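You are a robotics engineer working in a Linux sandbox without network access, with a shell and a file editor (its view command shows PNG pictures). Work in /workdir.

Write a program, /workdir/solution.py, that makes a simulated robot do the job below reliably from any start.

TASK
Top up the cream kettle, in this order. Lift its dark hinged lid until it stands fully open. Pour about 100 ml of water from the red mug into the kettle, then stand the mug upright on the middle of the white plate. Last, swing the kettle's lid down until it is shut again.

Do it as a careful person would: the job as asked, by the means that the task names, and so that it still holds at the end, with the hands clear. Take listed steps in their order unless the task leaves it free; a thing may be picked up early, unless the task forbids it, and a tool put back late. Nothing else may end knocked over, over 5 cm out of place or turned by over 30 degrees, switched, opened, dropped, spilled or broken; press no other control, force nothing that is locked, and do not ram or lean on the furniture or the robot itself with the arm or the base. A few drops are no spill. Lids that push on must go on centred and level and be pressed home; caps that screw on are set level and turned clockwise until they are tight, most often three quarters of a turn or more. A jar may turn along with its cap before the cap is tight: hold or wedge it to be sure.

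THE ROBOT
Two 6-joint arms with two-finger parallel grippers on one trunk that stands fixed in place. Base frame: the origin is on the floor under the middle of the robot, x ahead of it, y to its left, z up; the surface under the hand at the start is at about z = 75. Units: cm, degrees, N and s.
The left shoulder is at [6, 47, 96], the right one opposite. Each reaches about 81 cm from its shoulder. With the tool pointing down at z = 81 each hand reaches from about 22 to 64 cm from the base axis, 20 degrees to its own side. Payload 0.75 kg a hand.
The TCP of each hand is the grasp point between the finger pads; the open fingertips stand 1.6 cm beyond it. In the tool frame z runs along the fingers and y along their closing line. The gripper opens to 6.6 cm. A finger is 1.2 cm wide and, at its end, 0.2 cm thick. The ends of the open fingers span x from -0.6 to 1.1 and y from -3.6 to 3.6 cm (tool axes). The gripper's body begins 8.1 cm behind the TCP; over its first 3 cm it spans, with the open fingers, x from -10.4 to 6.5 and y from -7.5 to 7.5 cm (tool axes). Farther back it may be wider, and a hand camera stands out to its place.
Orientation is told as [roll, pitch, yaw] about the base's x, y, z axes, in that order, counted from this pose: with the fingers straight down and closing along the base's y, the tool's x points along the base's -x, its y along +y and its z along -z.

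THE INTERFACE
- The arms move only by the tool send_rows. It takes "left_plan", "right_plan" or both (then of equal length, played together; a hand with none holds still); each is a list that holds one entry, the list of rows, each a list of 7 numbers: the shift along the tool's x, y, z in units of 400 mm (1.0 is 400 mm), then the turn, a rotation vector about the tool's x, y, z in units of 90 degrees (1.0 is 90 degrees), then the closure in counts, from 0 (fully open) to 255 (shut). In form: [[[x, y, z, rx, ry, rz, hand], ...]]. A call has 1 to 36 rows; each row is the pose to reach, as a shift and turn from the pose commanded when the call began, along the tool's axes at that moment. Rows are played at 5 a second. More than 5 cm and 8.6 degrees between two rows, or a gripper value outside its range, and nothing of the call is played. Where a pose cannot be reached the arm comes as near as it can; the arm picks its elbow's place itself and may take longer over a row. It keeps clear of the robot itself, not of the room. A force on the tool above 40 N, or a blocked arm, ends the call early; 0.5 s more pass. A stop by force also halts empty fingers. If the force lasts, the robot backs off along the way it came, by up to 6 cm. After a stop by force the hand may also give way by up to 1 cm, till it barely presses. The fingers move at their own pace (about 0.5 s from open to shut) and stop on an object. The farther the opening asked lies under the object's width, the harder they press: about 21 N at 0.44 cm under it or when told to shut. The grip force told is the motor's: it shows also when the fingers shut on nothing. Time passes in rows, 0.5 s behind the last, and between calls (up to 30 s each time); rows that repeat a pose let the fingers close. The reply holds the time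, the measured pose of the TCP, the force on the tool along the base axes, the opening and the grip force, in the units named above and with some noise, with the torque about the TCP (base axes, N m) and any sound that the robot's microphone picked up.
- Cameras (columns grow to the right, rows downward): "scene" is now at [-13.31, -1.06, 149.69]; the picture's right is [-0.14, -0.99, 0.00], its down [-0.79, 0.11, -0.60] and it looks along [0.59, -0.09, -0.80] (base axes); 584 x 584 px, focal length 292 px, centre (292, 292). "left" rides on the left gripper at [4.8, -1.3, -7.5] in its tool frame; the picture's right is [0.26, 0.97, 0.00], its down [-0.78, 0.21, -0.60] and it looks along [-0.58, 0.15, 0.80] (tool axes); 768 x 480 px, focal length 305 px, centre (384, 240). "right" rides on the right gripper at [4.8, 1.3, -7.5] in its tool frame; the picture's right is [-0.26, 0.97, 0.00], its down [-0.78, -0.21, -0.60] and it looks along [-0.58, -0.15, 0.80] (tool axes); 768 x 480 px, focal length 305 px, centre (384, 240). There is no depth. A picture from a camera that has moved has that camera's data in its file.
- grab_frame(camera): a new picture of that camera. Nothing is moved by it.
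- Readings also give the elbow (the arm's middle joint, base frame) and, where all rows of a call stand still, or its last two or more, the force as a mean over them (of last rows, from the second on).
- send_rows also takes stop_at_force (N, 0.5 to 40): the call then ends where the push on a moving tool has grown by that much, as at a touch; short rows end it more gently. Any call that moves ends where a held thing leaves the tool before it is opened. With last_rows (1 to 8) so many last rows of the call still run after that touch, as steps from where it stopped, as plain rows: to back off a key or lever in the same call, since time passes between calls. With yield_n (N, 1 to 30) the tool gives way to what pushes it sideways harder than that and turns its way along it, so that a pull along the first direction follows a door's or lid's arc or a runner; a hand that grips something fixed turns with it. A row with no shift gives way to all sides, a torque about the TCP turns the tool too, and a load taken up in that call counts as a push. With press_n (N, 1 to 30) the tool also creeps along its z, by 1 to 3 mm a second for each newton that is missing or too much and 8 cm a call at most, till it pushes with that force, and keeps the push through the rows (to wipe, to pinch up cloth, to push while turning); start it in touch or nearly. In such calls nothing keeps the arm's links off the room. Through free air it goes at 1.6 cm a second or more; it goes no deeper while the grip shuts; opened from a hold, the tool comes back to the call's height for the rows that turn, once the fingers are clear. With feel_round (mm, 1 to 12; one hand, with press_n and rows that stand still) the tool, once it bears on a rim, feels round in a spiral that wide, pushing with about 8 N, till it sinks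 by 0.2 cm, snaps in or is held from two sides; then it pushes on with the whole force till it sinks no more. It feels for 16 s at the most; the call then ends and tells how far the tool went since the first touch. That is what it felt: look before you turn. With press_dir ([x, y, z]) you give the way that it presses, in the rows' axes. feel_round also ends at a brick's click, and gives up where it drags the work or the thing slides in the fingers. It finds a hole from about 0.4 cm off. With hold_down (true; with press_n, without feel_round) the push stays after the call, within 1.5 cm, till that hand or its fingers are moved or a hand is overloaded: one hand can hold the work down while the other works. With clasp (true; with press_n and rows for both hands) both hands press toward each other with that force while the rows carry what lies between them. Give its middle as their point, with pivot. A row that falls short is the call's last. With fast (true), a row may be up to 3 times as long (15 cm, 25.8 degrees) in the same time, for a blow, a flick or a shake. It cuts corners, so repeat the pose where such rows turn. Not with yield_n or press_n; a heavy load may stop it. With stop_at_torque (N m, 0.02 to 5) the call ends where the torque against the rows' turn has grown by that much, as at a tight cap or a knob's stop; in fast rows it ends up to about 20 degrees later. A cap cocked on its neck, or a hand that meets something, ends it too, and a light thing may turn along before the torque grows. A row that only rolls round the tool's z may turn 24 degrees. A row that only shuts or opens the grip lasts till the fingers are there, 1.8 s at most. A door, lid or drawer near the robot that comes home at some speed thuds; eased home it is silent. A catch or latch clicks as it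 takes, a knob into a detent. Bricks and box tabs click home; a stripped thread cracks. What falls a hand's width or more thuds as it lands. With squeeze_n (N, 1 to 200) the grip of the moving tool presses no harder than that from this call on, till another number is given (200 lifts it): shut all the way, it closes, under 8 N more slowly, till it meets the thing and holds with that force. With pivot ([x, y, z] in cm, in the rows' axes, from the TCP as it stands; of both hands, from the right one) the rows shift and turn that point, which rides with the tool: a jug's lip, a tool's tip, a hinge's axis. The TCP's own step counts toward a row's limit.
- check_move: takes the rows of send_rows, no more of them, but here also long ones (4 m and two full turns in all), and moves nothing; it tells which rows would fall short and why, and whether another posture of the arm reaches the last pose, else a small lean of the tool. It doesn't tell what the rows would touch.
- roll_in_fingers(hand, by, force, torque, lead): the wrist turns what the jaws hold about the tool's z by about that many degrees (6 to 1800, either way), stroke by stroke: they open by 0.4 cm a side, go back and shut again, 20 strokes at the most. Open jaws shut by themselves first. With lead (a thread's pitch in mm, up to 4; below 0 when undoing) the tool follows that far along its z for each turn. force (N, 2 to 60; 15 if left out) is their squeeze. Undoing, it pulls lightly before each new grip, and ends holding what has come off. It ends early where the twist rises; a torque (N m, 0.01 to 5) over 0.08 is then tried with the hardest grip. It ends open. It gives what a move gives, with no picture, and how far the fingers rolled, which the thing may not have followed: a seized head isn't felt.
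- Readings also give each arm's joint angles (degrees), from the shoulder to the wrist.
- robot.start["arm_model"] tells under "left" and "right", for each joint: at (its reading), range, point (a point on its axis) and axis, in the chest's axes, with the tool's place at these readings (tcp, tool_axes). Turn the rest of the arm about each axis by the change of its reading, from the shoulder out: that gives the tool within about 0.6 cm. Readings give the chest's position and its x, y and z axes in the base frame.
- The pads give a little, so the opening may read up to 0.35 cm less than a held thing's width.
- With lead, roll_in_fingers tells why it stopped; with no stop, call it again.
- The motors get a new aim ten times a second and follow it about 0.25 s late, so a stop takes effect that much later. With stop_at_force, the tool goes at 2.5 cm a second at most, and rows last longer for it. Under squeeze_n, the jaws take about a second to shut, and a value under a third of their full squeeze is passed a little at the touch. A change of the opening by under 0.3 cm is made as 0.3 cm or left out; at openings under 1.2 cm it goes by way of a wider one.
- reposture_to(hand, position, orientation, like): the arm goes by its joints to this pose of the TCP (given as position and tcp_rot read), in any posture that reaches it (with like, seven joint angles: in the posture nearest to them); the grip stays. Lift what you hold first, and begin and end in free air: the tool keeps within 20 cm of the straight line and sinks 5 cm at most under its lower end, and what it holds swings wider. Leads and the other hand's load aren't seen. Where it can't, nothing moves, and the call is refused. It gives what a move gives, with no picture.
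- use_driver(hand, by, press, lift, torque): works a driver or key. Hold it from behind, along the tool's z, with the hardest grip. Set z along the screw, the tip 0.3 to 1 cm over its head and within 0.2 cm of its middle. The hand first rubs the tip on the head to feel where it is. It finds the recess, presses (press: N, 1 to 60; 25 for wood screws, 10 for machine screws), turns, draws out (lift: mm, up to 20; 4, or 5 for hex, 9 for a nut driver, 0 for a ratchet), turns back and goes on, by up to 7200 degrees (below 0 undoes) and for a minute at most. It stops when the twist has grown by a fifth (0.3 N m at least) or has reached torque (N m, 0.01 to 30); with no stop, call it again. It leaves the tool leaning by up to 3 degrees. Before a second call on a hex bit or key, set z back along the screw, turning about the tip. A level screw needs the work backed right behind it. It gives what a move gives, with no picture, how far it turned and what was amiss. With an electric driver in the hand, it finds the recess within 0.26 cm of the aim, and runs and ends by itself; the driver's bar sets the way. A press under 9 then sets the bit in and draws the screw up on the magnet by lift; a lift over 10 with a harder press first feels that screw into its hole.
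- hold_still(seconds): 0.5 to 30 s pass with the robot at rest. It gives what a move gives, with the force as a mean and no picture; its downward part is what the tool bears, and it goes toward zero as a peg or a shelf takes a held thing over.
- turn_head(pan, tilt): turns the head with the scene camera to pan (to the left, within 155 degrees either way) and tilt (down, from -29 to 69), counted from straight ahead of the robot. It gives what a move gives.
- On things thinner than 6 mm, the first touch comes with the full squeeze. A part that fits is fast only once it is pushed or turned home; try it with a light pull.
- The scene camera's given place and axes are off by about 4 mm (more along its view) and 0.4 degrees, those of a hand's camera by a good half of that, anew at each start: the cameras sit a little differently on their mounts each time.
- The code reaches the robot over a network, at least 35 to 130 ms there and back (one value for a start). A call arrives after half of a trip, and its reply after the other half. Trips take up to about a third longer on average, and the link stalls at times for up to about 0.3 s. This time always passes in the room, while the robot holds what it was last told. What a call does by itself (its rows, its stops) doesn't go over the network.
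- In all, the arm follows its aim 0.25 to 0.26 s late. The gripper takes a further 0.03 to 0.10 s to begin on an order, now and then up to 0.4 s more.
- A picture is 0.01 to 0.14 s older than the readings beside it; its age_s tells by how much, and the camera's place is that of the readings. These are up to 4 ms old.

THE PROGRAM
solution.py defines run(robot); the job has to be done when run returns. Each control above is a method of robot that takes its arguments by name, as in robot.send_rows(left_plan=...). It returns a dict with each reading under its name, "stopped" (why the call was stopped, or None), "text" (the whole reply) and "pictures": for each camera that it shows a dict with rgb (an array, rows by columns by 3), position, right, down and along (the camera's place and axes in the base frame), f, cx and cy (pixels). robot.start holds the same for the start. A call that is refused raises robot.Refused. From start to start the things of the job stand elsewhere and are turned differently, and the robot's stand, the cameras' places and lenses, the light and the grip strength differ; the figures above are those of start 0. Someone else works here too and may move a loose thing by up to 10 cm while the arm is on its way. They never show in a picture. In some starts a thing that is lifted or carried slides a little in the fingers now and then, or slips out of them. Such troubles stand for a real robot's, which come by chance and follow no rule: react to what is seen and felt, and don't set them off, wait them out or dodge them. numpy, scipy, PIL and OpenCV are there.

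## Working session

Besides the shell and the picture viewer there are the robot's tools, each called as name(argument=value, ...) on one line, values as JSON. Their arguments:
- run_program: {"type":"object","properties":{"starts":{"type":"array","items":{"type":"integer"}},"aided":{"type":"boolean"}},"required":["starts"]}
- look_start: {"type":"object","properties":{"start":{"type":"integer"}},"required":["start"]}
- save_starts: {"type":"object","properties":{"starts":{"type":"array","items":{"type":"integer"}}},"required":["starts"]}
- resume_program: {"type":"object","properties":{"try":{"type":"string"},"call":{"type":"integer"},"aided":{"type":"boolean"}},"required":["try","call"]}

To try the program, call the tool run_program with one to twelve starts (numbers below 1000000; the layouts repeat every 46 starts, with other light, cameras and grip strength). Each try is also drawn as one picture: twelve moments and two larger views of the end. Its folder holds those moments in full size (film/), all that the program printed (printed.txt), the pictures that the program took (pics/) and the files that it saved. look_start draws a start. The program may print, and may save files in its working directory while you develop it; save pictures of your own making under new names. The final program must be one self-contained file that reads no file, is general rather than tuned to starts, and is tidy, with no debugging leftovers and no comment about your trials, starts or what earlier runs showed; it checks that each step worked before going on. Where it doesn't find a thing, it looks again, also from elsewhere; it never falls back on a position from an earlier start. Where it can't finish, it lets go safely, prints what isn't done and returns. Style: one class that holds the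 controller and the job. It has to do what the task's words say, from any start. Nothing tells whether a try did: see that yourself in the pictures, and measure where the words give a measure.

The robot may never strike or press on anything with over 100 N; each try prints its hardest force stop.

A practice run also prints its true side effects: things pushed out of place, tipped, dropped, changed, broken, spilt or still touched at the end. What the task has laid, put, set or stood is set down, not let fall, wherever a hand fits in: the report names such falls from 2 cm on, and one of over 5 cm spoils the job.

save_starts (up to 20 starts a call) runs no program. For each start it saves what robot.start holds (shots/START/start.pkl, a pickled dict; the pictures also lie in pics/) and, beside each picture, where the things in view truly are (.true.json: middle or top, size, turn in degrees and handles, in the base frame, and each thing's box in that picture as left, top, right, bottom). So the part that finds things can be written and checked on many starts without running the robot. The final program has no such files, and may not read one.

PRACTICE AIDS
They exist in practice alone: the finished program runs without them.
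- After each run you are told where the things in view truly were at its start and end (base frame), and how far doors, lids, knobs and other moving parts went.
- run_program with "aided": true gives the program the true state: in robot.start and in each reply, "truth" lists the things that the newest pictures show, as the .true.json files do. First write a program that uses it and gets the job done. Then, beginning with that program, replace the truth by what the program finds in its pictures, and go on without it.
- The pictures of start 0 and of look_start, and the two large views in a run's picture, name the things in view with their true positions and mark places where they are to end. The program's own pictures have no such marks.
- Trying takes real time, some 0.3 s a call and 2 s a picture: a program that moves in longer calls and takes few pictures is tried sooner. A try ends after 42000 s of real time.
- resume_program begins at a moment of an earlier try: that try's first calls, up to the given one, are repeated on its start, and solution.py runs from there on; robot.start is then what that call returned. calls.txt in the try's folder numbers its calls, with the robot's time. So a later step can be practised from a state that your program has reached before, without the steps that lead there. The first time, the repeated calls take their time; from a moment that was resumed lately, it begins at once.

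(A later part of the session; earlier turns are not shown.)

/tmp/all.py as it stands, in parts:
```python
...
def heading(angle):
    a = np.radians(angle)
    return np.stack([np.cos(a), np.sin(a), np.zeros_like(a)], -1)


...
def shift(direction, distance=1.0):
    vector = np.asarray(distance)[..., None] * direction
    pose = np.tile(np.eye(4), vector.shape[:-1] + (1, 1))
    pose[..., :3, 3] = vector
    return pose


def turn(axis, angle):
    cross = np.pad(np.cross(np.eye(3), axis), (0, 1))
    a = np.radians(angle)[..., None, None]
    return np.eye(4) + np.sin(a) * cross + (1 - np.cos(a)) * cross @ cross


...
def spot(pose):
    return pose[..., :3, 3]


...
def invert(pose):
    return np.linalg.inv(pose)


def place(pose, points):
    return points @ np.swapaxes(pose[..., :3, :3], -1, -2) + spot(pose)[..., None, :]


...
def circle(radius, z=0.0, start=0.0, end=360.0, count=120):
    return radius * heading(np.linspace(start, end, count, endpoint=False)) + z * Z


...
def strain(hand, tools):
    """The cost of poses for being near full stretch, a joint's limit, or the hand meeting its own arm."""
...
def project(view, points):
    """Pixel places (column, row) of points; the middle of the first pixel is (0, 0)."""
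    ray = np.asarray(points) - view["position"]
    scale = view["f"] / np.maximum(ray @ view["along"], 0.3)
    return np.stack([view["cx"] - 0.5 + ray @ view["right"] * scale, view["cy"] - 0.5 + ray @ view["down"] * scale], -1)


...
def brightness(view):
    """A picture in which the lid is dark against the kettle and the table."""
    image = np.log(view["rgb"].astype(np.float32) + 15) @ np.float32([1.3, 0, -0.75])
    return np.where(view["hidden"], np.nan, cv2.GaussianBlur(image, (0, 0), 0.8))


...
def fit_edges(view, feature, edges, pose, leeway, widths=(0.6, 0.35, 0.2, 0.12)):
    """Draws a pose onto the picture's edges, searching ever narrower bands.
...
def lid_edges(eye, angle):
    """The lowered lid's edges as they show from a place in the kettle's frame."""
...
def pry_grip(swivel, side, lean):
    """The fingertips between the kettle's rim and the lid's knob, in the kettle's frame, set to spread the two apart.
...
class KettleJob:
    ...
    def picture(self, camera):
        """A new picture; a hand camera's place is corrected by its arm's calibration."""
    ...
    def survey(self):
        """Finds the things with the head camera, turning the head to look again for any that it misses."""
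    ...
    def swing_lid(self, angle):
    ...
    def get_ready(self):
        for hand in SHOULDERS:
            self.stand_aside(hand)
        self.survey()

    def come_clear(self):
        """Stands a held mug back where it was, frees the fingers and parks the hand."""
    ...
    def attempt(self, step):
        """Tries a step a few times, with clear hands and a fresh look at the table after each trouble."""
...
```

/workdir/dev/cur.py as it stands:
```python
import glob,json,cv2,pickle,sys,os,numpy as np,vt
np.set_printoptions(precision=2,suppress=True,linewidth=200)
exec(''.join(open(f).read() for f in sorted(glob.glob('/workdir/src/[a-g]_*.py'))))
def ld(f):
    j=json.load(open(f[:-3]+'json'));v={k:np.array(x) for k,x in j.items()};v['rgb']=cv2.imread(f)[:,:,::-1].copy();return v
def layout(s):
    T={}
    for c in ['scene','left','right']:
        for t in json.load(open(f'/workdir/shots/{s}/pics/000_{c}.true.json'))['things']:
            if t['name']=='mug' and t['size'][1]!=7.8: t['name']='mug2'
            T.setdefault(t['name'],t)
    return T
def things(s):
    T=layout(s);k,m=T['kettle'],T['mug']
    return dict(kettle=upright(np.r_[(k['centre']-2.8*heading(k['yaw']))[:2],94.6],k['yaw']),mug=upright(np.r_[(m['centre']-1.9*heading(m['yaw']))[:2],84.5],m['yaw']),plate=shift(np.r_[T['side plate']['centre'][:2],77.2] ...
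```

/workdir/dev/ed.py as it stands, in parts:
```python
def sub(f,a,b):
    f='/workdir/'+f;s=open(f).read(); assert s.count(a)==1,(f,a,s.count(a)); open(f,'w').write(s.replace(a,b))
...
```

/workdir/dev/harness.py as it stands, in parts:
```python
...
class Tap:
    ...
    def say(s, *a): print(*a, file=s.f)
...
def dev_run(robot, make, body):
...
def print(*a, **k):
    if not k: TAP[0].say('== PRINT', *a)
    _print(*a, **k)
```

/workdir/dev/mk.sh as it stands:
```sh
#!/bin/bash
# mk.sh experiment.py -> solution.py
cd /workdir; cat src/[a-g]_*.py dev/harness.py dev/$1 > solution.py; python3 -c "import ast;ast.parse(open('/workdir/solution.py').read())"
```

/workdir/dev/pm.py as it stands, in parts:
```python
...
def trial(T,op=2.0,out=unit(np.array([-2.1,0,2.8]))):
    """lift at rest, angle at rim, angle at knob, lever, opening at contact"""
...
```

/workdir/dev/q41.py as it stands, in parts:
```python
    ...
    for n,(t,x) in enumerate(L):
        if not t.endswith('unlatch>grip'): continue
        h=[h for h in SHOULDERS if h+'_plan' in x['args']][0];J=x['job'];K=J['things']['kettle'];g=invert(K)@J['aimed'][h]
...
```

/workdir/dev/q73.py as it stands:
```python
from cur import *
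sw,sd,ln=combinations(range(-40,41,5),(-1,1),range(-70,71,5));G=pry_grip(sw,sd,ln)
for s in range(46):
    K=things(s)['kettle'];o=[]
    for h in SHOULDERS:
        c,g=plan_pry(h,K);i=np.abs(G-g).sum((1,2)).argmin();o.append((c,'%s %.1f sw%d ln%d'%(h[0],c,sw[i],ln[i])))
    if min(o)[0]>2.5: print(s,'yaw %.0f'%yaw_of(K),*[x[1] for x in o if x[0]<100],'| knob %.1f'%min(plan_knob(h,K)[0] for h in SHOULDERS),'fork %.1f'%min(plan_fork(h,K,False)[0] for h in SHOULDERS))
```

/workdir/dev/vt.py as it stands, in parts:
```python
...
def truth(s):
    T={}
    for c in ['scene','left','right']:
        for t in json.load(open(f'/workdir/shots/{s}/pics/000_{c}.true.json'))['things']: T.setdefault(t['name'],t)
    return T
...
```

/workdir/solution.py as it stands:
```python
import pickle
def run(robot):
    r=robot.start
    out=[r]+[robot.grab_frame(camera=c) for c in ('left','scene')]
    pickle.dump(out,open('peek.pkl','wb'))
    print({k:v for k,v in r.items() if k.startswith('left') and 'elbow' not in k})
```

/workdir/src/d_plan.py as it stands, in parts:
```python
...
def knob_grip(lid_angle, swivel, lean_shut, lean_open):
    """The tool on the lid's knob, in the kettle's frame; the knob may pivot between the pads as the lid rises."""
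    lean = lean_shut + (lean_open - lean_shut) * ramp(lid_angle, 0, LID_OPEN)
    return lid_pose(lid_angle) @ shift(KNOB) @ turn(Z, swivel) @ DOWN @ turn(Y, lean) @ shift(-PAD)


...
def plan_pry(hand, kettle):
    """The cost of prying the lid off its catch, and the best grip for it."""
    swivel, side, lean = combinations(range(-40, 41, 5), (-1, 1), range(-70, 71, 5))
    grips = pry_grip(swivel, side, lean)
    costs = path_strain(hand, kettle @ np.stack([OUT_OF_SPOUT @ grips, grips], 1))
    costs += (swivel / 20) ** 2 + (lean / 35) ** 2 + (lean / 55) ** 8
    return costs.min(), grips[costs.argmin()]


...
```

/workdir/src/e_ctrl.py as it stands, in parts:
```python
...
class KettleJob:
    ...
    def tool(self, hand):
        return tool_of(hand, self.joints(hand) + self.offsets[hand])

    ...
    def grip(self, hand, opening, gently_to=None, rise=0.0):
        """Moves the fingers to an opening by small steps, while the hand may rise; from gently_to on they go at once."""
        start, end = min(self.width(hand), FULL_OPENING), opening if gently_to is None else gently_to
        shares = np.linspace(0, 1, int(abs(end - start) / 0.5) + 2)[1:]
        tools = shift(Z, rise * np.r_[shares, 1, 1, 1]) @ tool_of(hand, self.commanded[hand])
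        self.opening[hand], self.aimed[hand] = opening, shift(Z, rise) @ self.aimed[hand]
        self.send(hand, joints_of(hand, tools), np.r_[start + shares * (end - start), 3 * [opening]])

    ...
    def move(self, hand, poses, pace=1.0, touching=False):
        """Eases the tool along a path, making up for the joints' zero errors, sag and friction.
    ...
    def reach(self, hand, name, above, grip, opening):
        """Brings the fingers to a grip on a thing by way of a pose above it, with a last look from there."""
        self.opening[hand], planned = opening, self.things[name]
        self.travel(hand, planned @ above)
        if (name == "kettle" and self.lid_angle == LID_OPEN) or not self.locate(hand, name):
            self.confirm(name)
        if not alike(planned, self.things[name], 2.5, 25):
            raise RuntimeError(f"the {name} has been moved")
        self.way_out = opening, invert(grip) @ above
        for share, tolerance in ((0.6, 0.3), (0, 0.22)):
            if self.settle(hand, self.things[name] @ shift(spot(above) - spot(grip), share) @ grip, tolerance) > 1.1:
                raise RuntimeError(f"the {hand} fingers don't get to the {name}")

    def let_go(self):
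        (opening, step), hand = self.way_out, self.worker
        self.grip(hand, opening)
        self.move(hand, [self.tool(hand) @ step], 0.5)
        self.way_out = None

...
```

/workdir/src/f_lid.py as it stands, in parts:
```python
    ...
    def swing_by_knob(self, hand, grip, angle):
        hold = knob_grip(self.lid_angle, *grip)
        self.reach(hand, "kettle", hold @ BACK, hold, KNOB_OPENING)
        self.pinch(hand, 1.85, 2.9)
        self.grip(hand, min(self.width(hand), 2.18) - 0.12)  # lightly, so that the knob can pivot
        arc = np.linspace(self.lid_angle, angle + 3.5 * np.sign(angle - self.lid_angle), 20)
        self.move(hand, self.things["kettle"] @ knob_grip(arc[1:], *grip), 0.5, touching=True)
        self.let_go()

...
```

```bash
cd /workdir; sed -n 120,303p src/c_vision.py
```

```text
    mug = find_shape(view, maps, mug_shape(0.18), MUG_HEIGHT, 6.5, all_round)
    maps[PALE, silhouette(view, place(mug["pose"], mug_shape(1.0)[0]), 1)] = 0.8
    plate = find_shape(view, maps, plate_shape(0.22), PLATE_HEIGHT, 11.6, [0])
    if length((spot(mug["pose"]) - spot(plate["pose"]))[:2]) < PLATE_R:
        ray = view["position"] - spot(mug["pose"])
        mug["pose"] = shift(ray, PLATE_WELL / ray[2]) @ mug["pose"]
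    return {name: match for name, match, least in (("kettle", kettle, 0.4), ("mug", mug, 0.4), ("plate", plate, 0.5))
            if match["quality"] > least}


def silhouette(view, points, margin):
    """The pixels that a convex cloud covers."""
    mask = np.zeros(view["rgb"].shape[:2], np.uint8)
    cv2.fillConvexPoly(mask, cv2.convexHull(project(view, points).astype(np.int32)), 1)
    return cv2.dilate(mask, np.ones((2 * margin + 1,) * 2, np.uint8)) > 0


def finger_mask(view, tool, opening):
    """Where a hand camera sees its own fingers."""
    fingers = [finger_shape(side, opening, 0.6) for side in (-1, 1)]
    return np.any([silhouette(view, place(tool, finger[(finger[:, 2] > back) & (finger[:, 2] < front)]), 10)
                   for finger in fingers for back, front in ((-4.3, 2), (-7, -4.1))], 0)


def brightness(view):
    """A picture in which the lid is dark against the kettle and the table."""
    image = np.log(view["rgb"].astype(np.float32) + 15) @ np.float32([1.3, 0, -0.75])
    return np.where(view["hidden"], np.nan, cv2.GaussianBlur(image, (0, 0), 0.8))


def warmth(view):
    """A picture in which white glaze is dark against the mug's red and the table."""
    image = np.log(view["rgb"].astype(np.float32) + 15) @ np.float32([1.2, -0.6, -0.6])
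    return np.where(view["hidden"], np.nan, cv2.GaussianBlur(image, (0, 0), 0.8))


def edge(points, sign=1.0):
    """An edge along points that run anticlockwise from above; sign 1: the feature grows outward, 0: either way."""
    return np.column_stack([points, unit(np.gradient(points, axis=0)), np.full(len(points), sign)])


def search_edges(view, feature, edges, pose, reach, scales):
    """Moves a level outline over the picture, by scales nearer and farther too; gives the poses that meet most edges."""
    cell, half, span = 0.15, 80, int(reach / 0.15)
    plan = sample(feature, project(view, level_grid(spot(pose), (span + half) * cell, cell)))
    slopes = [np.nan_to_num(s) for s in np.gradient(cv2.GaussianBlur(plan, (0, 0), 1.2))]
    slopes = [s - cv2.GaussianBlur(s, (0, 0), 3.0) for s in slopes]
    slopes = [np.float32(s / (np.hypot(*slopes) + 0.025)) for s in slopes]
    points = place(attitude(pose), edges[:, :3])
    outward = np.cross(place(attitude(pose), edges[:, 3:6]), Z) * edges[:, 6:]
    scores = np.zeros((len(scales), 2 * span + 1, 2 * span + 1))
    for score, scale in zip(scores, scales):
        for slope, part in zip(slopes, outward.T):
            kernel = np.zeros((2 * half + 1,) * 2, np.float32)
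            np.add.at(kernel, tuple((np.rint(points[:, :2] * scale / cell).astype(int) + half).T), part)
            score += cv2.filter2D(slope, -1, kernel)[half:-half, half:-half]
    peaks = np.argwhere(scores == ndimage.maximum_filter(scores, (5, 7, 7)))
    poses = []
    for layer, *cells in peaks[np.argsort(-scores[tuple(peaks.T)])[:5]]:
        seen = spot(pose) + np.r_[(np.array(cells) - span) * cell, 0]
        poses.append(shift(view["position"] + (seen - view["position"]) / scales[layer]) @ attitude(pose))
    return poses


def fit_edges(view, feature, edges, pose, leeway, widths=(0.6, 0.35, 0.2, 0.12)):
    """Draws a pose onto the picture's edges, searching ever narrower bands.

    leeway tells how freely it may shift and turn. Returns the pose and the share of the edges in view that were met.
    """
    def posed(change):
        return pose @ shift(change[:3]) @ twist(change[3:])

    def misses(change):
        return ((project(view, place(posed(change), edges[:, :3])) - found) * normals).sum(1)

    def residuals(change):
        miss = misses(change) / (band / 5)
        return np.r_[weight * np.sign(miss) * band / 5 * np.sqrt(np.log1p(miss ** 2)), 3 * change / leeway]

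    change = np.zeros(6)
    for width in widths:
        now = posed(change)
        pixels = project(view, place(now, edges[:, :3]))
        along = unit(project(view, place(now, edges[:, :3] + 0.01 * edges[:, 3:6])) - pixels)
        normals = np.column_stack([-along[:, 1], along[:, 0]])
        band = max(3.0, width * view["f"] / length(spot(now) - view["position"]))
        steps = np.arange(-band, band + 0.01, 0.25)
        probes = pixels[:, None] + steps[:, None] * normals[:, None]
        rise = np.nan_to_num(sample(feature, probes + normals[:, None]) - sample(feature, probes - normals[:, None]))
        rise = ndimage.gaussian_filter(rise, (0.6, 1.5))
        rise = np.where(edges[:, 6:] == 0, np.abs(rise), rise * edges[:, 6:])
        found = pixels + steps[rise.argmax(1), None] * normals
        weight = ramp(rise.max(1), 0.025, 0.08)
        change = optimize.least_squares(residuals, change, max_nfev=25).x
    in_view = max(np.isfinite(sample(feature, pixels)).sum(), 0.3 * len(edges))
    return posed(change), np.sum(weight * (np.abs(misses(change)) < max(1.5, band / 3))) / in_view


def best_fit(fits):
    return max(fits, key=lambda fit: fit[1])


def handle_turn(view, mug):
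    """How far the mug's handle is turned from where its pose has it; a hidden handle counts as not turned."""
    points = mug_shape(0.5)[0]
    body = silhouette(view, place(mug, points[points[:, 0] <= MUG_R]), 4)
    red, green = view["rgb"].astype(np.float32).transpose(2, 0, 1)[:2]
    evidence = np.where(body | view["hidden"], 0, ramp((red - green) / (red + green + 20), 0.13, 0.26) - 0.4)
    turns = np.arange(-180, 180, 3.0)
    scores = np.nan_to_num(sample(evidence, project(view, place(mug @ turn(Z, turns), points[points[:, 0] > 5])))).mean(1)
    return turns[np.argmax(ndimage.gaussian_filter1d(scores, 1, mode="wrap") - np.sqrt(np.abs(turns)) / 80)]


def water_depth(view, mug):
    """How far under the rim the far inner wall of a standing mug turns from warm white to the water's blue."""
    depths = np.arange(1.0, MUG_DEPTH + 0.6, 0.02)
    far_side = bearing(-spot(invert(mug) @ view["pose"]))
    wall = MUG_INNER_R * heading(far_side + np.arange(-45, 45)) - depths[:, None, None] * Z
    tint = sample(np.log(view["rgb"] + 8.0) @ [1, -0.5, -0.5], project(view, place(mug, wall)))
    change = ndimage.gaussian_filter1d(np.nan_to_num(tint), 5, 0, order=1, mode="nearest")
    change -= ndimage.gaussian_filter1d(change, 20, 0, mode="nearest")
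    return depths[np.median(ndimage.uniform_filter1d(change, 10, 1), 1).argmin()]


def bare_share(view, maps, points):
    """The share of the points (last but one axis) at which a picture shows the bare table."""
    return agreement(view, maps, points, np.full(points.shape[-2], WOOD))


def lid_edges(eye, angle):
    """The lowered lid's edges as they show from a place in the kettle's frame."""
    sides = np.vstack([edge(circle(LID_R, 0.3, start, start + 110, 50)) for start in (22, -132)])
    sides[np.sum((eye - sides[:, :3])[:, :2] * sides[:, :2], 1) > 0, 2] = 0
    sides[:, :3] = place(lid_pose(angle), sides[:, :3])
    cut = place(lid_pose(angle), polyline([(LID_CUT_X, 3.6, 0.4), (LID_CUT_X, -3.6, 0.4)], 0.2))
    front = np.vstack([edge(with_spout(circle(MOUTH_R, 0, 148, 214, 36))), edge(cut, 0)])
    edges = np.vstack([sides, front[eye[0] - front[:, 0] < 0.9 * eye[2]]])
    return edges[length(np.cross(KNOB - eye, unit(edges[:, :3] - eye))) > KNOB_R]


def mug_edges(eye):
    """The mug's rim and, as they show from a place beside it in its frame, its flanks and foot."""
    if length(eye[:2]) < MUG_R + 0.8:
        return MUG_RIM
    half = np.degrees(np.arccos(MUG_R / length(eye[:2])))
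    foot = circle(MUG_R, 0.4 - MUG_HEIGHT, bearing(eye) - half, bearing(eye) + half)
    return np.vstack([MUG_RIM, edge(polyline([foot[0] + 8 * Z, *foot, foot[-1] + 8 * Z], 0.5), -1)])


def fit_hold(view, tool, mug_in_tool):
    """The held mug's pose in the tool's frame, however far it has slid, and how credible that is."""
    image = warmth(view)

    def refine(mug, widths):
        edges = mug_edges(spot(invert(tool @ mug) @ view["pose"]))
        edges = np.column_stack([place(mug, edges[:, :3]), place(attitude(mug), edges[:, 3:6]), edges[:, 6]])
        moved, share = fit_edges(view, image, edges, tool, IN_HAND, widths)
        mug = invert(tool) @ moved @ mug
        return mug, share - ramp(length(twist_of(mug @ invert(mug_in_tool))), 12, 100)

    best = refine(mug_in_tool, (0.35, 0.18, 0.1))
    for down, aside in itertools.product((0, 1.5, 3, -1), (0, 1, -1)):
        if best[1] < 0.8:
            rough = refine(shift(np.array([aside, 0, down])) @ mug_in_tool, (1.2, 0.7, 0.35))[0]
            best = best_fit([best, refine(rough, (0.35, 0.18, 0.1))])
    return best


def mouth_is_open(view, kettle):
    """Whether the kettle's far rim shows as a thin pale line over its black inner wall; a lowered lid hides both."""
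    blue = np.where(view["hidden"], np.nan, np.log(view["rgb"][..., 2] + 15.0))
    outward = circle(1, 0, -130, 130)
    outward = outward[outward @ spot(invert(kettle) @ view["pose"]) < 1]
    across = sample(blue, project(view, place(kettle, np.arange(4.4, 7.0, 0.05)[:, None, None] * outward)))
    inner, rim, outer = across[:-18], across[9:-9], across[18:]
    line = np.nan_to_num(ramp(rim - inner, 0.6, 1.0) * ramp(rim - outer, 0, 0.15)).max(0)
    return np.sum(line[np.isfinite(rim).all(0)] - 0.5) > 0


MUG_RIM, PLATE_RIM = edge(circle(MUG_GLAZE_R)), edge(circle(PLATE_R))
MOUTH_RIM = edge(with_spout(circle(MOUTH_R, 0, 20, 340)))
LOOSE, STANDING, IN_HAND = np.array([[9, 9, 9, 6, 6, 10], [9, 9, 0.3, 0.7, 0.7, 10], [1, 0.15, 1, 8, 30, 10]])
```

```bash
cd /workdir/dev; cat > q82.py <<'E'
from cur import *
def view_of(L,n):
    t,r=L[n];J=r['job'];h=list(r['pictures'])[0]
    last=[x for _,x in L[:n+1] if h+'_position' in x][-1]
    class R:
        start=last
        def grab_frame(s,camera): return r
    j=KettleJob(R());j.__dict__.update({k:v for k,v in J.items() if k!='holder'});return j,h,j.picture(h)
if __name__=='__main__':
  ims=[]
  for run in ('054_start36','054_start37','054_start45','050_start95'):
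    L=vt.log(run);n=[i for i,(t,r) in enumerate(L) if t.endswith('unlatch>reach>locate')][0]
    j,h,v=view_of(L,n);K=j.things['kettle'];eye=spot(invert(K)@v['pose']);E=lid_edges(eye,0.);im=v['rgb'].copy()
    for p in project(v,place(K,E[:,:3])): cv2.circle(im,tuple(int(x) for x in p),1,(0,255,0),-1)
    P,s=fit_edges(v,brightness(v),E,K,STANDING);print(run,eye,s,spot(invert(K)@P))
    for p in project(v,place(P,E[:,:3])): cv2.circle(im,tuple(int(x) for x in p),1,(255,0,0),-1)
    ims.append(im[60:420,90:690])
  cv2.imwrite('o.png',np.vstack([np.hstack(ims[:2]),np.hstack(ims[2:])])[:,:,::-1])
E
python3 q82.py
```

```text
054_start36 [-7.9  -7.92 11.05] 0.4727057924734845 [-0.12  0.02  0.13]
054_start37 [-7.99 -7.59 11.43] 0.4590169349974018 [-0.06  0.13  0.04]
054_start45 [-7.56 -8.08 11.02] 0.6359678546296974 [-0.18 -0.14  0.09]
050_start95 [-8.62  6.78 10.84] 0.50238800267856 [ 0.1  -0.12 -0.06]
```

View /workdir/dev/o.png

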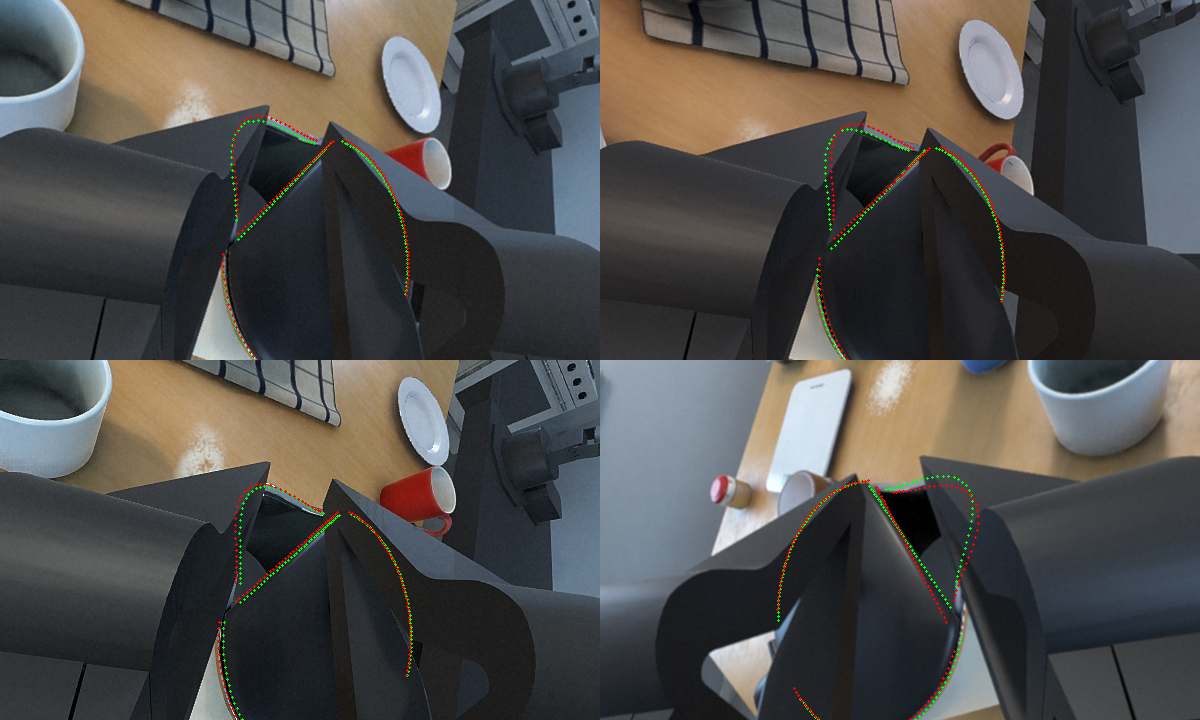

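```bash
cd /workdir/dev; cat ed.py; cp -r ../src ../old/src_ctx10_start; cat > _e.py <<'E'
from ed import *
sub('e_ctrl.py','''        self.opening[hand], planned = opening, self.things[name]
''','''        self.opening[hand], planned = FULL_OPENING, self.things[name]
''')
sub('e_ctrl.py','''        self.way_out = opening, invert(grip) @ above
''','''        self.grip(hand, opening)
        self.way_out = opening, invert(grip) @ above
''')
sub('d_plan.py','range(-40, 41, 5), (-1, 1), range(-70, 71, 5)','range(-45, 46, 5), (-1, 1), range(-70, 71, 5)')
sub('d_plan.py','(swivel / 20) ** 2 + (lean / 35) ** 2 + (lean / 55) ** 8','(swivel / 25) ** 2 + (lean / 35) ** 2 + (lean / 52) ** 8')
sub('f_lid.py','''        arc = np.linspace(self.lid_angle, angle + 3.5 * np.sign(angle - self.lid_angle), 20)
        self.move(hand, self.things["kettle"] @ knob_grip(arc[1:], *grip), 0.5, touching=True)
''','''        beyond = angle + 3.5 * np.sign(angle - self.lid_angle)
        arc = self.things["kettle"] @ knob_grip(np.linspace(self.lid_angle, beyond, 20), *grip)
        self.move(hand, arc[1:5], 0.5, touching=True)
        if angle == LID_OPEN and spot(arc[4])[2] - spot(self.tool(hand))[2] > 1.2:
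            self.move(hand, arc[3::-1], 0.5, touching=True)
            self.lid_angle = 0.0
            raise RuntimeError("the lid is still caught")
        self.move(hand, arc[5:], 0.5, touching=True)
''')
E
python3 _e.py; sed -i 's/range(-40,41,5)/range(-45,46,5)/' q73.py q41.py; python3 q73.py
```

```text
def sub(f,a,b):
    f='/workdir/'+f;s=open(f).read(); assert s.count(a)==1,(f,a,s.count(a)); open(f,'w').write(s.replace(a,b))
def between(f,a,b,new):
    f='/workdir/'+f;s=open(f).read(); i=s.index(a); j=len(s) if b is None else s.index(b,i+1); open(f,'w').write(s[:i]+new+s[j:])
2 yaw 112 l 4.4 sw-25 ln50 r 5.4 sw5 ln60 | knob 0.3 fork inf
3 yaw 146 l 15.3 sw40 ln70 r 6.6 sw-20 ln-60 | knob 0.4 fork inf
7 yaw 109 l 2.9 sw-20 ln45 | knob 0.2 fork inf
10 yaw -173 l 6.7 sw35 ln55 | knob 0.9 fork inf
18 yaw 115 l 6.7 sw-35 ln55 r 2.9 sw-5 ln50 | knob 0.6 fork inf
34 yaw 175 l 4.6 sw25 ln50 | knob 0.1 fork inf
36 yaw 162 l 6.5 sw35 ln55 | knob 0.5 fork inf
37 yaw 154 l 7.0 sw-35 ln55 | knob 0.8 fork inf
45 yaw 158 l 7.2 sw35 ln55 | knob 0.6 fork infTraceback (most recent call last):
  File "/workdir/dev/_e.py", line 2, in <module>
    sub('e_ctrl.py','''        self.opening[hand], planned = opening, self.things[name]
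    ~~~^^^^^^^^^^^^^^^^^^^^^^^^^^^^^^^^^^^^^^^^^^^^^^^^^^^^^^^^^^^^^^^^^^^^^^^^^^^^^^^^
    ''','''        self.opening[hand], planned = FULL_OPENING, self.things[name]
    ^^^^^^^^^^^^^^^^^^^^^^^^^^^^^^^^^^^^^^^^^^^^^^^^^^^^^^^^^^^^^^^^^^^^^^^^^^^^
    ''')
    ^^^^
  File "/workdir/dev/ed.py", line 2, in sub
    f='/workdir/'+f;s=open(f).read(); assert s.count(a)==1,(f,a,s.count(a)); open(f,'w').write(s.replace(a,b))
                      ~~~~^^^
FileNotFoundError: [Errno 2] No such file or directory: '/workdir/e_ctrl.py'
```

```bash
cd /workdir/dev; sed -i "s/sub('/sub('src\//" _e.py; python3 _e.py; sed -i "s/sw%d ln%d'%(h\[0\],c,sw\[i\],ln\[i\])/sw%d sd%d ln%d'%(h[0],c,sw[i],sd[i],ln[i])/" q73.py; python3 q73.py
```

```text
2 yaw 112 l 4.0 sw-35 sd-1 ln45 r 6.0 sw5 sd-1 ln55 | knob 0.3 fork inf
3 yaw 146 l 12.8 sw45 sd1 ln65 r 7.0 sw-30 sd-1 ln55 | knob 0.4 fork inf
10 yaw -173 l 6.0 sw40 sd1 ln50 | knob 0.9 fork inf
18 yaw 115 l 6.0 sw-40 sd-1 ln50 r 3.2 sw-5 sd-1 ln50 | knob 0.6 fork inf
34 yaw 175 l 4.0 sw35 sd1 ln45 | knob 0.1 fork inf
36 yaw 162 l 5.4 sw40 sd1 ln50 | knob 0.5 fork inf
37 yaw 154 l 6.0 sw-45 sd-1 ln50 | knob 0.8 fork inf
45 yaw 158 l 6.0 sw45 sd1 ln50 | knob 0.6 fork inf
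```

```bash
cd /workdir/dev; cat > e80.py <<'E'
def body(j, tap):
    j.get_ready()
    grip=j.grip;err=[np.zeros(3)]
    def g(h,op,*a,**k):
        if op==PRY_OPENING and j.way_out is None: j.things['kettle']=j.things['kettle']@shift(err[0])
        grip(h,op,*a,**k)
    j.grip=g
    def once(f):
        try: f()
        except RuntimeError as e:
            print(e);j.come_clear();j.survey()
    once(lambda:j.swing_lid(LID_OPEN));tap.say('== PULL',tap.truth()[:60])
    for e in ((0,0,0),(.3,0,0),(-.3,0,0),(0,.3,0),(0,-.3,0),(0,0,.3),(0,0,-.3)):
        j.clicked=False
        if tap.T['kettle lid']['now']>1: j.attempt(j.shut_lid)
        j.lid_angle=0.0;err[0]=np.array(e)
        once(j.unlatch)
        tap.say('== LID',e,tap.truth()[:60])
    once(lambda:j.swing_lid(LID_OPEN))
def run(robot): dev_run(robot, Dev, body)
E
./mk.sh e80.py
```

```text
(no output)
```

run_program(starts=[36,45,102,3], aided=true)

```text
start 36: the program ran to its end; ended at 618 s after 225 calls; force stops 0; side effects: none; picture: runs/058_start36/film.png
truly, at the start (base frame, cm): kettle lid middle [53.2, 20.1, 94.9], turned to -0.0 degrees (shut 0.0, open 82.0); mug middle [30.4, -4.2, 79.7], turned 131.0 degrees; kettle middle [50.5, 21.0, 84.8], turned 162.0 degrees; side plate middle [32.1, -27.6, 76.1], turned 94.0 degrees
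truly, at the end (base frame, cm): kettle lid middle [52.8, 18.7, 94.9], turned to -0.0 degrees (shut 0.0, open 82.0); mug middle [30.4, -4.2, 79.7], turned 131.0 degrees; kettle middle [50.1, 19.6, 84.8], turned 162.0 degrees; side plate middle [32.1, -27.6, 76.1], turned 94.0 degrees; lid middle [57.0, 42.0, 85.3], turned -80.0 degrees; teaspoon middle [35.0, 70.0, 75.7], turned -90.0 degrees; choc spread jar middle [57.0, 42.0, 80.5], turned -80.0 degrees
truly, parts that move: kettle lid turns from 0 (shut) to 82 (open) degrees: -0 at the start, -0 to 5.6 on the way, -0 at the end; kettle switch turns from 0 (shut) to 14 (open) degrees: -0 at the start, -0 to -0 on the way, 0 at the end; kitchen scale tare button slides from 0 (shut) to 2 (open) mm: -0 at the start, -0 to -0 on the way, -0 at the end
the lid is still caught
the lid is still caught

start 45: the program ran to its end; ended at 593 s after 215 calls; force stops 0; side effects: none; picture: runs/058_start45/film.png
truly, at the start (base frame, cm): kettle lid middle [52.9, 18.4, 94.9], turned to -0.0 degrees (shut 0.0, open 82.0); mug middle [29.9, -14.5, 79.7], turned 156.0 degrees; kettle middle [50.3, 19.5, 84.8], turned 158.0 degrees; side plate middle [30.8, -39.7, 76.1], turned 8.0 degrees; teaspoon middle [35.0, 65.0, 75.7], turned -90.0 degrees
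truly, at the end (base frame, cm): kettle lid middle [52.5, 17.5, 94.9], turned to -0.0 degrees (shut 0.0, open 82.0); mug middle [29.9, -14.5, 79.7], turned 156.0 degrees; kettle middle [49.8, 18.3, 84.8], turned 164.0 degrees; side plate middle [30.8, -39.7, 76.1], turned 8.0 degrees; teaspoon middle [35.0, 65.0, 75.7], turned -90.0 degrees; lid middle [57.0, 37.0, 85.3], turned -80.0 degrees; dial middle [55.0, 74.5, 79.8], turned to 0.0 degrees (shut 0.0, open 355.0)
truly, parts that move: kettle lid turns from 0 (shut) to 82 (open) degrees: -0 at the start, -0 to 2.9 on the way, -0 at the end; dial turns from 0 (shut) to 355 (open) degrees: 0 at the start, 0 to 0 on the way, 0 at the end; kettle switch turns from 0 (shut) to 14 (open) degrees: -0 at the start, -0 to -0 on the way, 0 at the end; kitchen scale tare button slides from 0 (shut) to 2 (open) mm: -0 at the start, -0 to -0 on the way, -0 at the end
the lid is still caught
the lid is still caught

start 102: the program ran to its end; ended at 725 s after 304 calls; force stops 0; side effects: none; picture: runs/058_start102/film.png
truly, at the start (base frame, cm): kettle lid middle [61.9, 18.9, 94.9], turned to -0.0 degrees (shut 0.0, open 82.0); mug middle [37.5, -3.7, 79.7], turned -166.0 degrees; kettle middle [59.1, 18.6, 84.8], turned -173.0 degrees; side plate middle [33.9, -23.0, 76.1], turned -89.0 degrees
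truly, at the end (base frame, cm): kettle lid middle [62.6, 19.9, 94.9], turned to -0.0 degrees (shut 0.0, open 82.0); mug middle [37.5, -3.7, 79.7], turned -166.0 degrees; kettle middle [59.8, 19.6, 84.8], turned -174.0 degrees; side plate middle [33.9, -23.0, 76.1], turned -89.0 degrees; lid middle [62.0, 47.0, 85.3], turned -80.0 degrees; teaspoon middle [40.0, 75.0, 75.7], turned -90.0 degrees
truly, parts that move: kettle lid turns from 0 (shut) to 82 (open) degrees: -0 at the start, -0 to 3 on the way, -0 at the end; kettle switch turns from 0 (shut) to 14 (open) degrees: -0 at the start, -0 to -0 on the way, 0 at the end
the left arm was stopped: stopped in row 8 (left hand): the held thing left the tool; the commanded pose is now the measured one
trouble: the lid didn't click home
trouble: the lid didn't click home
trouble: the lid didn't click home
trouble: the lid didn't click home
trouble: the lid didn't click home
trouble: the lid didn't click home
the left fingers didn't get a good hold

start 3: the program ran to its end; ended at 690 s after 251 calls; force stops 0; side effects: none; picture: runs/058_start3/film.png
truly, at the start (base frame, cm): kettle lid middle [52.4, 11.2, 94.9], turned to -0.0 degrees (shut 0.0, open 82.0); mug middle [32.0, -16.0, 79.7], turned 93.0 degrees; kettle middle [50.1, 12.8, 84.8], turned 146.0 degrees; side plate middle [30.0, -34.0, 76.1], turned 94.0 degrees; teaspoon middle [35.0, 60.0, 75.7], turned -90.0 degrees
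truly, at the end (base frame, cm): kettle lid middle [53.8, 11.8, 94.9], turned to -0.0 degrees (shut 0.0, open 82.0); mug middle [32.0, -16.0, 79.7], turned 93.0 degrees; kettle middle [51.4, 13.2, 84.8], turned 153.0 degrees; side plate middle [30.0, -34.0, 76.1], turned 94.0 degrees; teaspoon middle [35.0, 60.0, 75.7], turned -90.0 degrees; dial middle [55.0, 69.5, 79.8], turned to 0.0 degrees (shut 0.0, open 355.0); lid middle [57.0, 32.0, 85.3], turned -80.0 degrees
truly, parts that move: kettle lid turns from 0 (shut) to 82 (open) degrees: -0 at the start, -0 to 7.2 on the way, -0 at the end; dial turns from 0 (shut) to 355 (open) degrees: 0 at the start, 0 to 0 on the way, 0 at the end; kettle switch turns from 0 (shut) to 14 (open) degrees: -0 at the start, -0 to -0 on the way, 0 at the end; kitchen scale tare button slides from 0 (shut) to 2 (open) mm: -0 at the start, -0 to -0 on the way, -0 at the end
the lid is still caught
the lid is still caught
```

```bash
cd /workdir/dev; python3 q41.py 058 | cut -c5-200 | sed 's/before//; s/after//' ; for r in 36 45 102 3; do echo $r $(grep -A1 "unlatch>reach>locate" ../runs/058_start$r/dev.txt | grep -oE "None|share.*" | tr '\n' ' '); done; python3 kl.py 058_start36 058_start45 058_start102 058_start3 | grep -E "##|knob" | cut -c1-170
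```

```text
36 share 0.85 share 0.71 share 0.65 share 0.71 share 0.68 share 0.70 share 0.82
45 share 0.87 share 0.88 share 0.84 share 0.86 share 0.83 share 0.87 share 0.85
102 share 0.77 share 0.77 share 0.75 share 0.78 share 0.74 share 0.75 share 0.78
3 share 0.79 share 0.66 share 0.67 share 0.61 share 0.66 share 0.67 share 0.74
## 058_start36
41 lid>swing_by_knob>move l lid 0.1 K [ 52.9  20.1 160. ] 2 bel [ 0.9 -0.4 -0.1] 1 pad [1.1 0.1 0.8] w 2.3 F [ 23 -14  -6]  
42 lid>swing_by_knob>move l lid -0.0 K [ 53.3  20.  160. ] 0 bel [ 0.5 -0.3 -0.1] 1 pad [ 0.  -0.1  0.6] w 2.3 F [-23  17  -6]  
217 lid>swing_by_knob>move l lid 0.1 K [ 52.3  18.7 162. ] 3 bel [ 1.2 -0.4 -0.3] 0 pad [1.4 0.  0.8] w 2.3 F [ 22 -16  -5]  
218 lid>swing_by_knob>move l lid 0.0 K [ 52.8  18.7 162. ] 0 bel [ 0.7 -0.4 -0.3] 0 pad [ 0.1 -0.3  0.5] w 2.3 F [-19  16  -8]  
## 058_start45
42 lid>swing_by_knob>move l lid 0.1 K [ 52.5  18.6 157. ] 4 bel [ 1.2  0.5 -0.1] 0 pad [ 1.2 -0.2  0.2] w 2.11 F [ 21 -15  -6]  
43 lid>swing_by_knob>move l lid 0.0 K [ 53.1  18.4 157. ] 0 bel [ 0.6  0.7 -0.1] 0 pad [-0.1 -0.3 -0.3] w 2.15 F [-17  12  -8]  
207 lid>swing_by_knob>move l lid 0.1 K [ 52.1  17.6 163. ] 2 bel [ 1.1  0.6 -0.3] 0 pad [ 1.1 -0.1  1.2] w 2.29 F [ 21 -15  -3]  
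208 lid>swing_by_knob>move l lid -0.0 K [ 52.5  17.5 164. ] 0 bel [ 0.7  0.7 -0.3] -1 pad [ 0.1 -0.4  0.8] w 2.29 F [-20  14  -2]  
## 058_start102
37 lid>swing_by_knob>move l lid -0.0 K [  61.9   19.2 -171. ] 0 bel [ 0.6 -0.1  0. ] -4 pad [1.2 0.1 2.2] w 2.09 F [-2  3 -1]  STOP
## 058_start3
41 lid>swing_by_knob>move l lid 0.1 K [ 52.   11.5 145. ] 3 bel [ 0.5 -0.1 -0. ] -1 pad [ 1.  -0.   0.6] w 2.28 F [ 18 -17  -5]  
42 lid>swing_by_knob>move l lid -0.0 K [ 52.5  11.3 146. ] 0 bel [-0.1  0.1 -0. ] -2 pad [-0.1 -0.3  0.2] w 2.28 F [-12  14  -1]  
243 lid>swing_by_knob>move l lid 0.1 K [ 53.4  12.  152. ] 3 bel [ 0.5 -0.1 -0.3] 0 pad [ 1.3 -0.1  0.8] w 2.28 F [ 19 -18  -5]  
244 lid>swing_by_knob>move l lid -0.0 K [ 53.8  11.9 153. ] 0 bel [ 0.  -0.  -0.3] -1 pad [ 0.2 -0.3  0.4] w 2.33 F [-12  13  -4]  
```

```bash
cd /workdir/dev; sed -i "s/if not t.endswith('unlatch>grip')/if not t.endswith(('unlatch>grip','unlatch>g>grip'))/" q41.py; python3 q41.py 058 | cut -c10-200 | sed 's/before//; s/after//'
```

```text
102 l sw 45 sd 1 ln 50  [-0.   0.   0.4]  [-0.3 -0.3  0. ] Kerr [-0.7 -0.1  0. ] 2 w 4.8 lid 0.0 -0.0 lev 0
102 l sw 45 sd 1 ln 50  [-0.2 -0.   0.5]  [-0.4 -0.3 -0.3] Kerr [-0.3 -0.1  0. ] 2 w 4.75 lid 0.0 -0.0 lev 0
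102 l sw 45 sd 1 ln 50  [0.  0.  0.2]  [-0.1 -0.2  0.2] Kerr [-1.  -0.2  0. ] 2 w 4.75 lid 0.0 -0.0 lev 0
102 l sw 45 sd 1 ln 50  [-0.1  0.   0.4]  [-0.3 -0.2 -0.1] Kerr [-0.6  0.1  0. ] 2 w 4.82 lid 3.0 1.6 lev 0
102 l sw 45 sd 1 ln 50  [-0.   0.1  0.3]  [-0.2 -0.2 -0.3] Kerr [-0.5 -0.5  0. ] 3 w 4.8 lid -0.0 -0.0 lev 0
102 l sw 45 sd 1 ln 50  [0.  0.1 0.2]  [-0.2 -0.2  0.1] Kerr [-0.5 -0.2  0.3] 3 w 4.7 lid 0.0 0.0 lev 0
102 l sw 45 sd 1 ln 50  [-0.2  0.   0.6]  [-0.4 -0.3 -0. ] Kerr [-0.6 -0.1 -0.3] 2 w 4.78 lid -0.0 -0.0 lev 0
3 r sw -30 sd -1 ln 55  [-0.1 -0.1  0.4]  [-0.1 -0.1  0.9] Kerr [ 0.1  0.1 -0.2] -2 w 4.25 lid 7.2 2.3 lev 0
3 r sw -30 sd -1 ln 55  [-0.1 -0.1  0.5]  [-1.   0.  -0.2] Kerr [ 0.2  0.2 -0.2] -4 w 4.75 lid -0.0 -0.0 lev 0
3 r sw -30 sd -1 ln 60  [ 0.  -0.1  0.4]  [-0.2 -0.1  0.4] Kerr [-0.3  0.2 -0.1] -4 w 4.73 lid 3.3 2.1 lev 0
3 l sw 45 sd 1 ln 60  [-0.  -0.1  0.4]  [ 0.  -0.6 -0.3] Kerr [0.  0.1 0. ] -2 w 4.7 lid -0.0 -0.0 lev 0
3 l sw 45 sd 1 ln 60  [ 0.  -0.1  0.3]  [-0.1 -0.3 -0.1] Kerr [-0.  -0.5  0.1] -2 w 4.75 lid -0.0 -0.0 lev 0
3 r sw -30 sd -1 ln 60  [-0.   0.   0.2]  [-0.9  0.1 -0.3] Kerr [-0.1  0.1  0.2] -3 w 4.78 lid -0.0 -0.0 lev 0
3 r sw -35 sd -1 ln 65  [-0.5  0.   0.6]  [-0.2  0.1 -0.1] Kerr [-0.2  0.2 -0.4] -5 w 4.75 lid -0.0 -0.0 lev 0
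36 l sw 45 sd 1 ln 50  [0.  0.2 0.4]  [0.  0.2 0.3] Kerr [-0.8  0.3  0. ] 2 w 4.74 lid -0.0 -0.0 lev 0
36 l sw 45 sd 1 ln 50  [-0.  -0.1  0.3]  [-0.  -0.4  0.2] Kerr [-0.5  0.1  0. ] -2 w 4.77 lid -0.0 -0.0 lev 0
36 l sw 45 sd 1 ln 55  [-0.1  0.   0. ]  [ 0.  -0.4  0.6] Kerr [-1.1  0.1  0. ] -2 w 4.74 lid 4.2 2.9 lev 0
36 l sw 45 sd 1 ln 50  [-0.1  0.   0.5]  [-0.  -0.6  0. ] Kerr [-0.7  0.4 -0.1] -0 w 4.8 lid -0.0 -0.0 lev 0
36 l sw 40 sd 1 ln 55  [-0.   0.1  0.1]  [-0.  -0.3  0.6] Kerr [-0.8 -0.2  0.1] -1 w 4.74 lid 4.2 2.9 lev 0
36 l sw 45 sd 1 ln 50  [-0.   0.  -0.2]  [-0.  -0.5  0.4] Kerr [-0.8  0.1  0.3] -2 w 4.8 lid 5.6 2.8 lev 0
36 l sw 45 sd 1 ln 50  [-0.2  0.1  0.5]  [-0.2  0.3  0.6] Kerr [-0.8  0.4 -0.3] 1 w 2.88 lid 0.3 0.9 lev 1
45 l sw 45 sd 1 ln 50  [-0.2 -0.   0.2]  [-0.1 -0.2 -0.2] Kerr [-0.4 -1.  -0. ] 3 w 4.77 lid 0.0 -0.0 lev 0
45 l sw 45 sd 1 ln 50  [-0.1 -0.3  0.3]  [-0.2 -0.5  0.4] Kerr [-0.3 -0.8 -0. ] 0 w 4.7 lid 0.0 -0.0 lev 0
45 l sw 45 sd 1 ln 50  [-0.1  0.1  0.2]  [-0.   0.7  0.3] Kerr [-0.7 -1.1 -0.1] 3 w 2.85 lid 0.2 1.6 lev 1
45 l sw 40 sd 1 ln 50  [-0.  -0.   0.2]  [-0.1  0.   0.4] Kerr [-0.6 -0.7 -0. ] 3 w 3.26 lid 0.1 0.2 lev 1
45 l sw 40 sd 1 ln 50  [-0.1 -0.1  0.2]  [-0.1 -0.2  0.2] Kerr [-0.6 -1.3 -0. ] 3 w 4.74 lid 0.0 -0.0 lev 0
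45 l sw 40 sd 1 ln 50  [-0.   0.1  0. ]  [-0.1 -0.2  0.2] Kerr [-0.6 -1.   0.3] 2 w 4.74 lid 0.0 -0.0 lev 0
45 l sw 40 sd 1 ln 50  [-0.2  0.1  0.3]  [-0.1  0.4  0.6] Kerr [-0.6 -1.  -0.2] 4 w 3.11 lid 0.2 0.8 lev 1
```

```bash
cd /workdir/dev; cat > q83.py <<'E'
from pm import *
def pose(sw,sd,ln,slope,op,depth=.9,r=5.15):
    tip=-r*heading(.65*sw)-depth*Z
    return shift(tip)@turn(Z,sw)@turn(Y,180-slope)@shift(X,-op/2)@turn(Z,90*sd)@turn(Y,ln)@shift(-FINGERTIP)
if __name__=='__main__':
  Ks={s:things(s)['kettle'] for s in (3,10,34,36,37,45)}
  print(spot(pry_grip(0,1,0)@shift(FINGERTIP)@shift(Y,np.array([-1,1.]))))
  for a in ((35,55,26),(25,45,12),(30,45,18),(20,45,3),(30,35,10),(35,40,15),(30,45,12),(30,40,5),(25,50,12),(15,45,-5),(35,45,20),(20,50,8)):
    o=[]
    for s,K in Ks.items():
        o.append(min((float(strain(h,K@pose(m*a[0],m*sd,sd*a[1],a[2],.6))),h[0]) for h in SHOULDERS for m in(1,-1) for sd in (1,-1)))
    T=pose(a[0],1,a[1],a[2],.6)
    print(a,spot(T@TO_WRIST).round(1),*['%.1f%s'%x for x in o],np.array(trial(T,.6,-T[:3,2])),np.array(trial(pose(a[0],1,a[1],a[2],0),0,-T[:3,2])))
E
python3 q83.py
```

```text
[[-4.53 -0.   -0.21]
 [-2.95  0.    1.02]]
(35, 55, 26) [  1.3 -19.5  10.2] 0.0r 0.0l 0.0l 0.0l 0.0l 0.0l [ 1.6 90.  90.   0.   9. ] [ 1.6 90.  90.   0.   9. ]
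(25, 45, 12) [ -1.  -16.6  13.9] infl 1.1l 0.0l 0.0l 0.2l 0.5l [ 1.6 90.  90.   0.   9. ] [ 1.6 90.  90.   0.   9. ]
(30, 45, 18) [ -1.  -17.2  13.6] 274.2r 0.5l 0.0l 0.0l 0.2l 0.4l [ 1.6 90.  90.   0.   9. ] [ 1.6 90.  90.   0.   9. ]
(20, 45, 3) [ -0.2 -15.8  14.2] infl 0.4l 0.0l 0.0l 0.0l 0.0l [ 1.6 90.  90.   0.   9. ] [ 1.6 90.  90.   0.   9. ]
(30, 35, 10) [ -1.  -14.   16.4] infl infl 0.0l 0.0l 0.2l 0.9l [ 1.6 90.  90.   0.   9. ] [ 1.6 90.  90.   0.   9. ]
(35, 40, 15) [  0.1 -15.7  15. ] infl 0.3l 0.0l 0.0l 0.0l 0.0l [ 1.6 90.  90.   0.   9. ] [ 1.6 90.  90.   0.   9. ]
(30, 45, 12) [  0.4 -16.5  13.9] infl 0.0l 0.0l 0.0l 0.0l 0.0l [ 1.6 90.  90.   0.   9. ] [ 1.6 90.  90.   0.   9. ]
(30, 40, 5) [  1.2 -14.4  15.5] infl 0.1l 0.0l 0.0l 0.0l 0.0l [ 1.6 90.  90.   0.   9. ] [ 1.6 90.  90.   0.   9. ]
(25, 50, 12) [ -0.2 -17.6  12.6] 5.7r 0.0l 0.0l 0.0l 0.0l 0.0l [ 1.6 90.  90.   0.   9. ] [ 1.6 90.  90.   0.   9. ]
(15, 45, -5) [  0.5 -15.3  14.1] infl 0.1l 0.0l 0.0l 0.0l 0.0l [ 1.6 90.  90.   0.   9. ] [ 1.6 90.  90.   0.   9. ]
(35, 45, 20) [  0.1 -17.4  13.4] 22.7r 0.0l 0.0l 0.0l 0.0l 0.0l [ 1.6 90.  90.   0.   9. ] [ 1.6 90.  90.   0.   9. ]
(20, 50, 8) [ -0.8 -17.4  12.7] 23.6r 0.2l 0.0l 0.0l 0.1l 0.2l [ 1.6 90.  90.   0.   9. ] [ 1.6 90.  90.   0.   9. ]
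```

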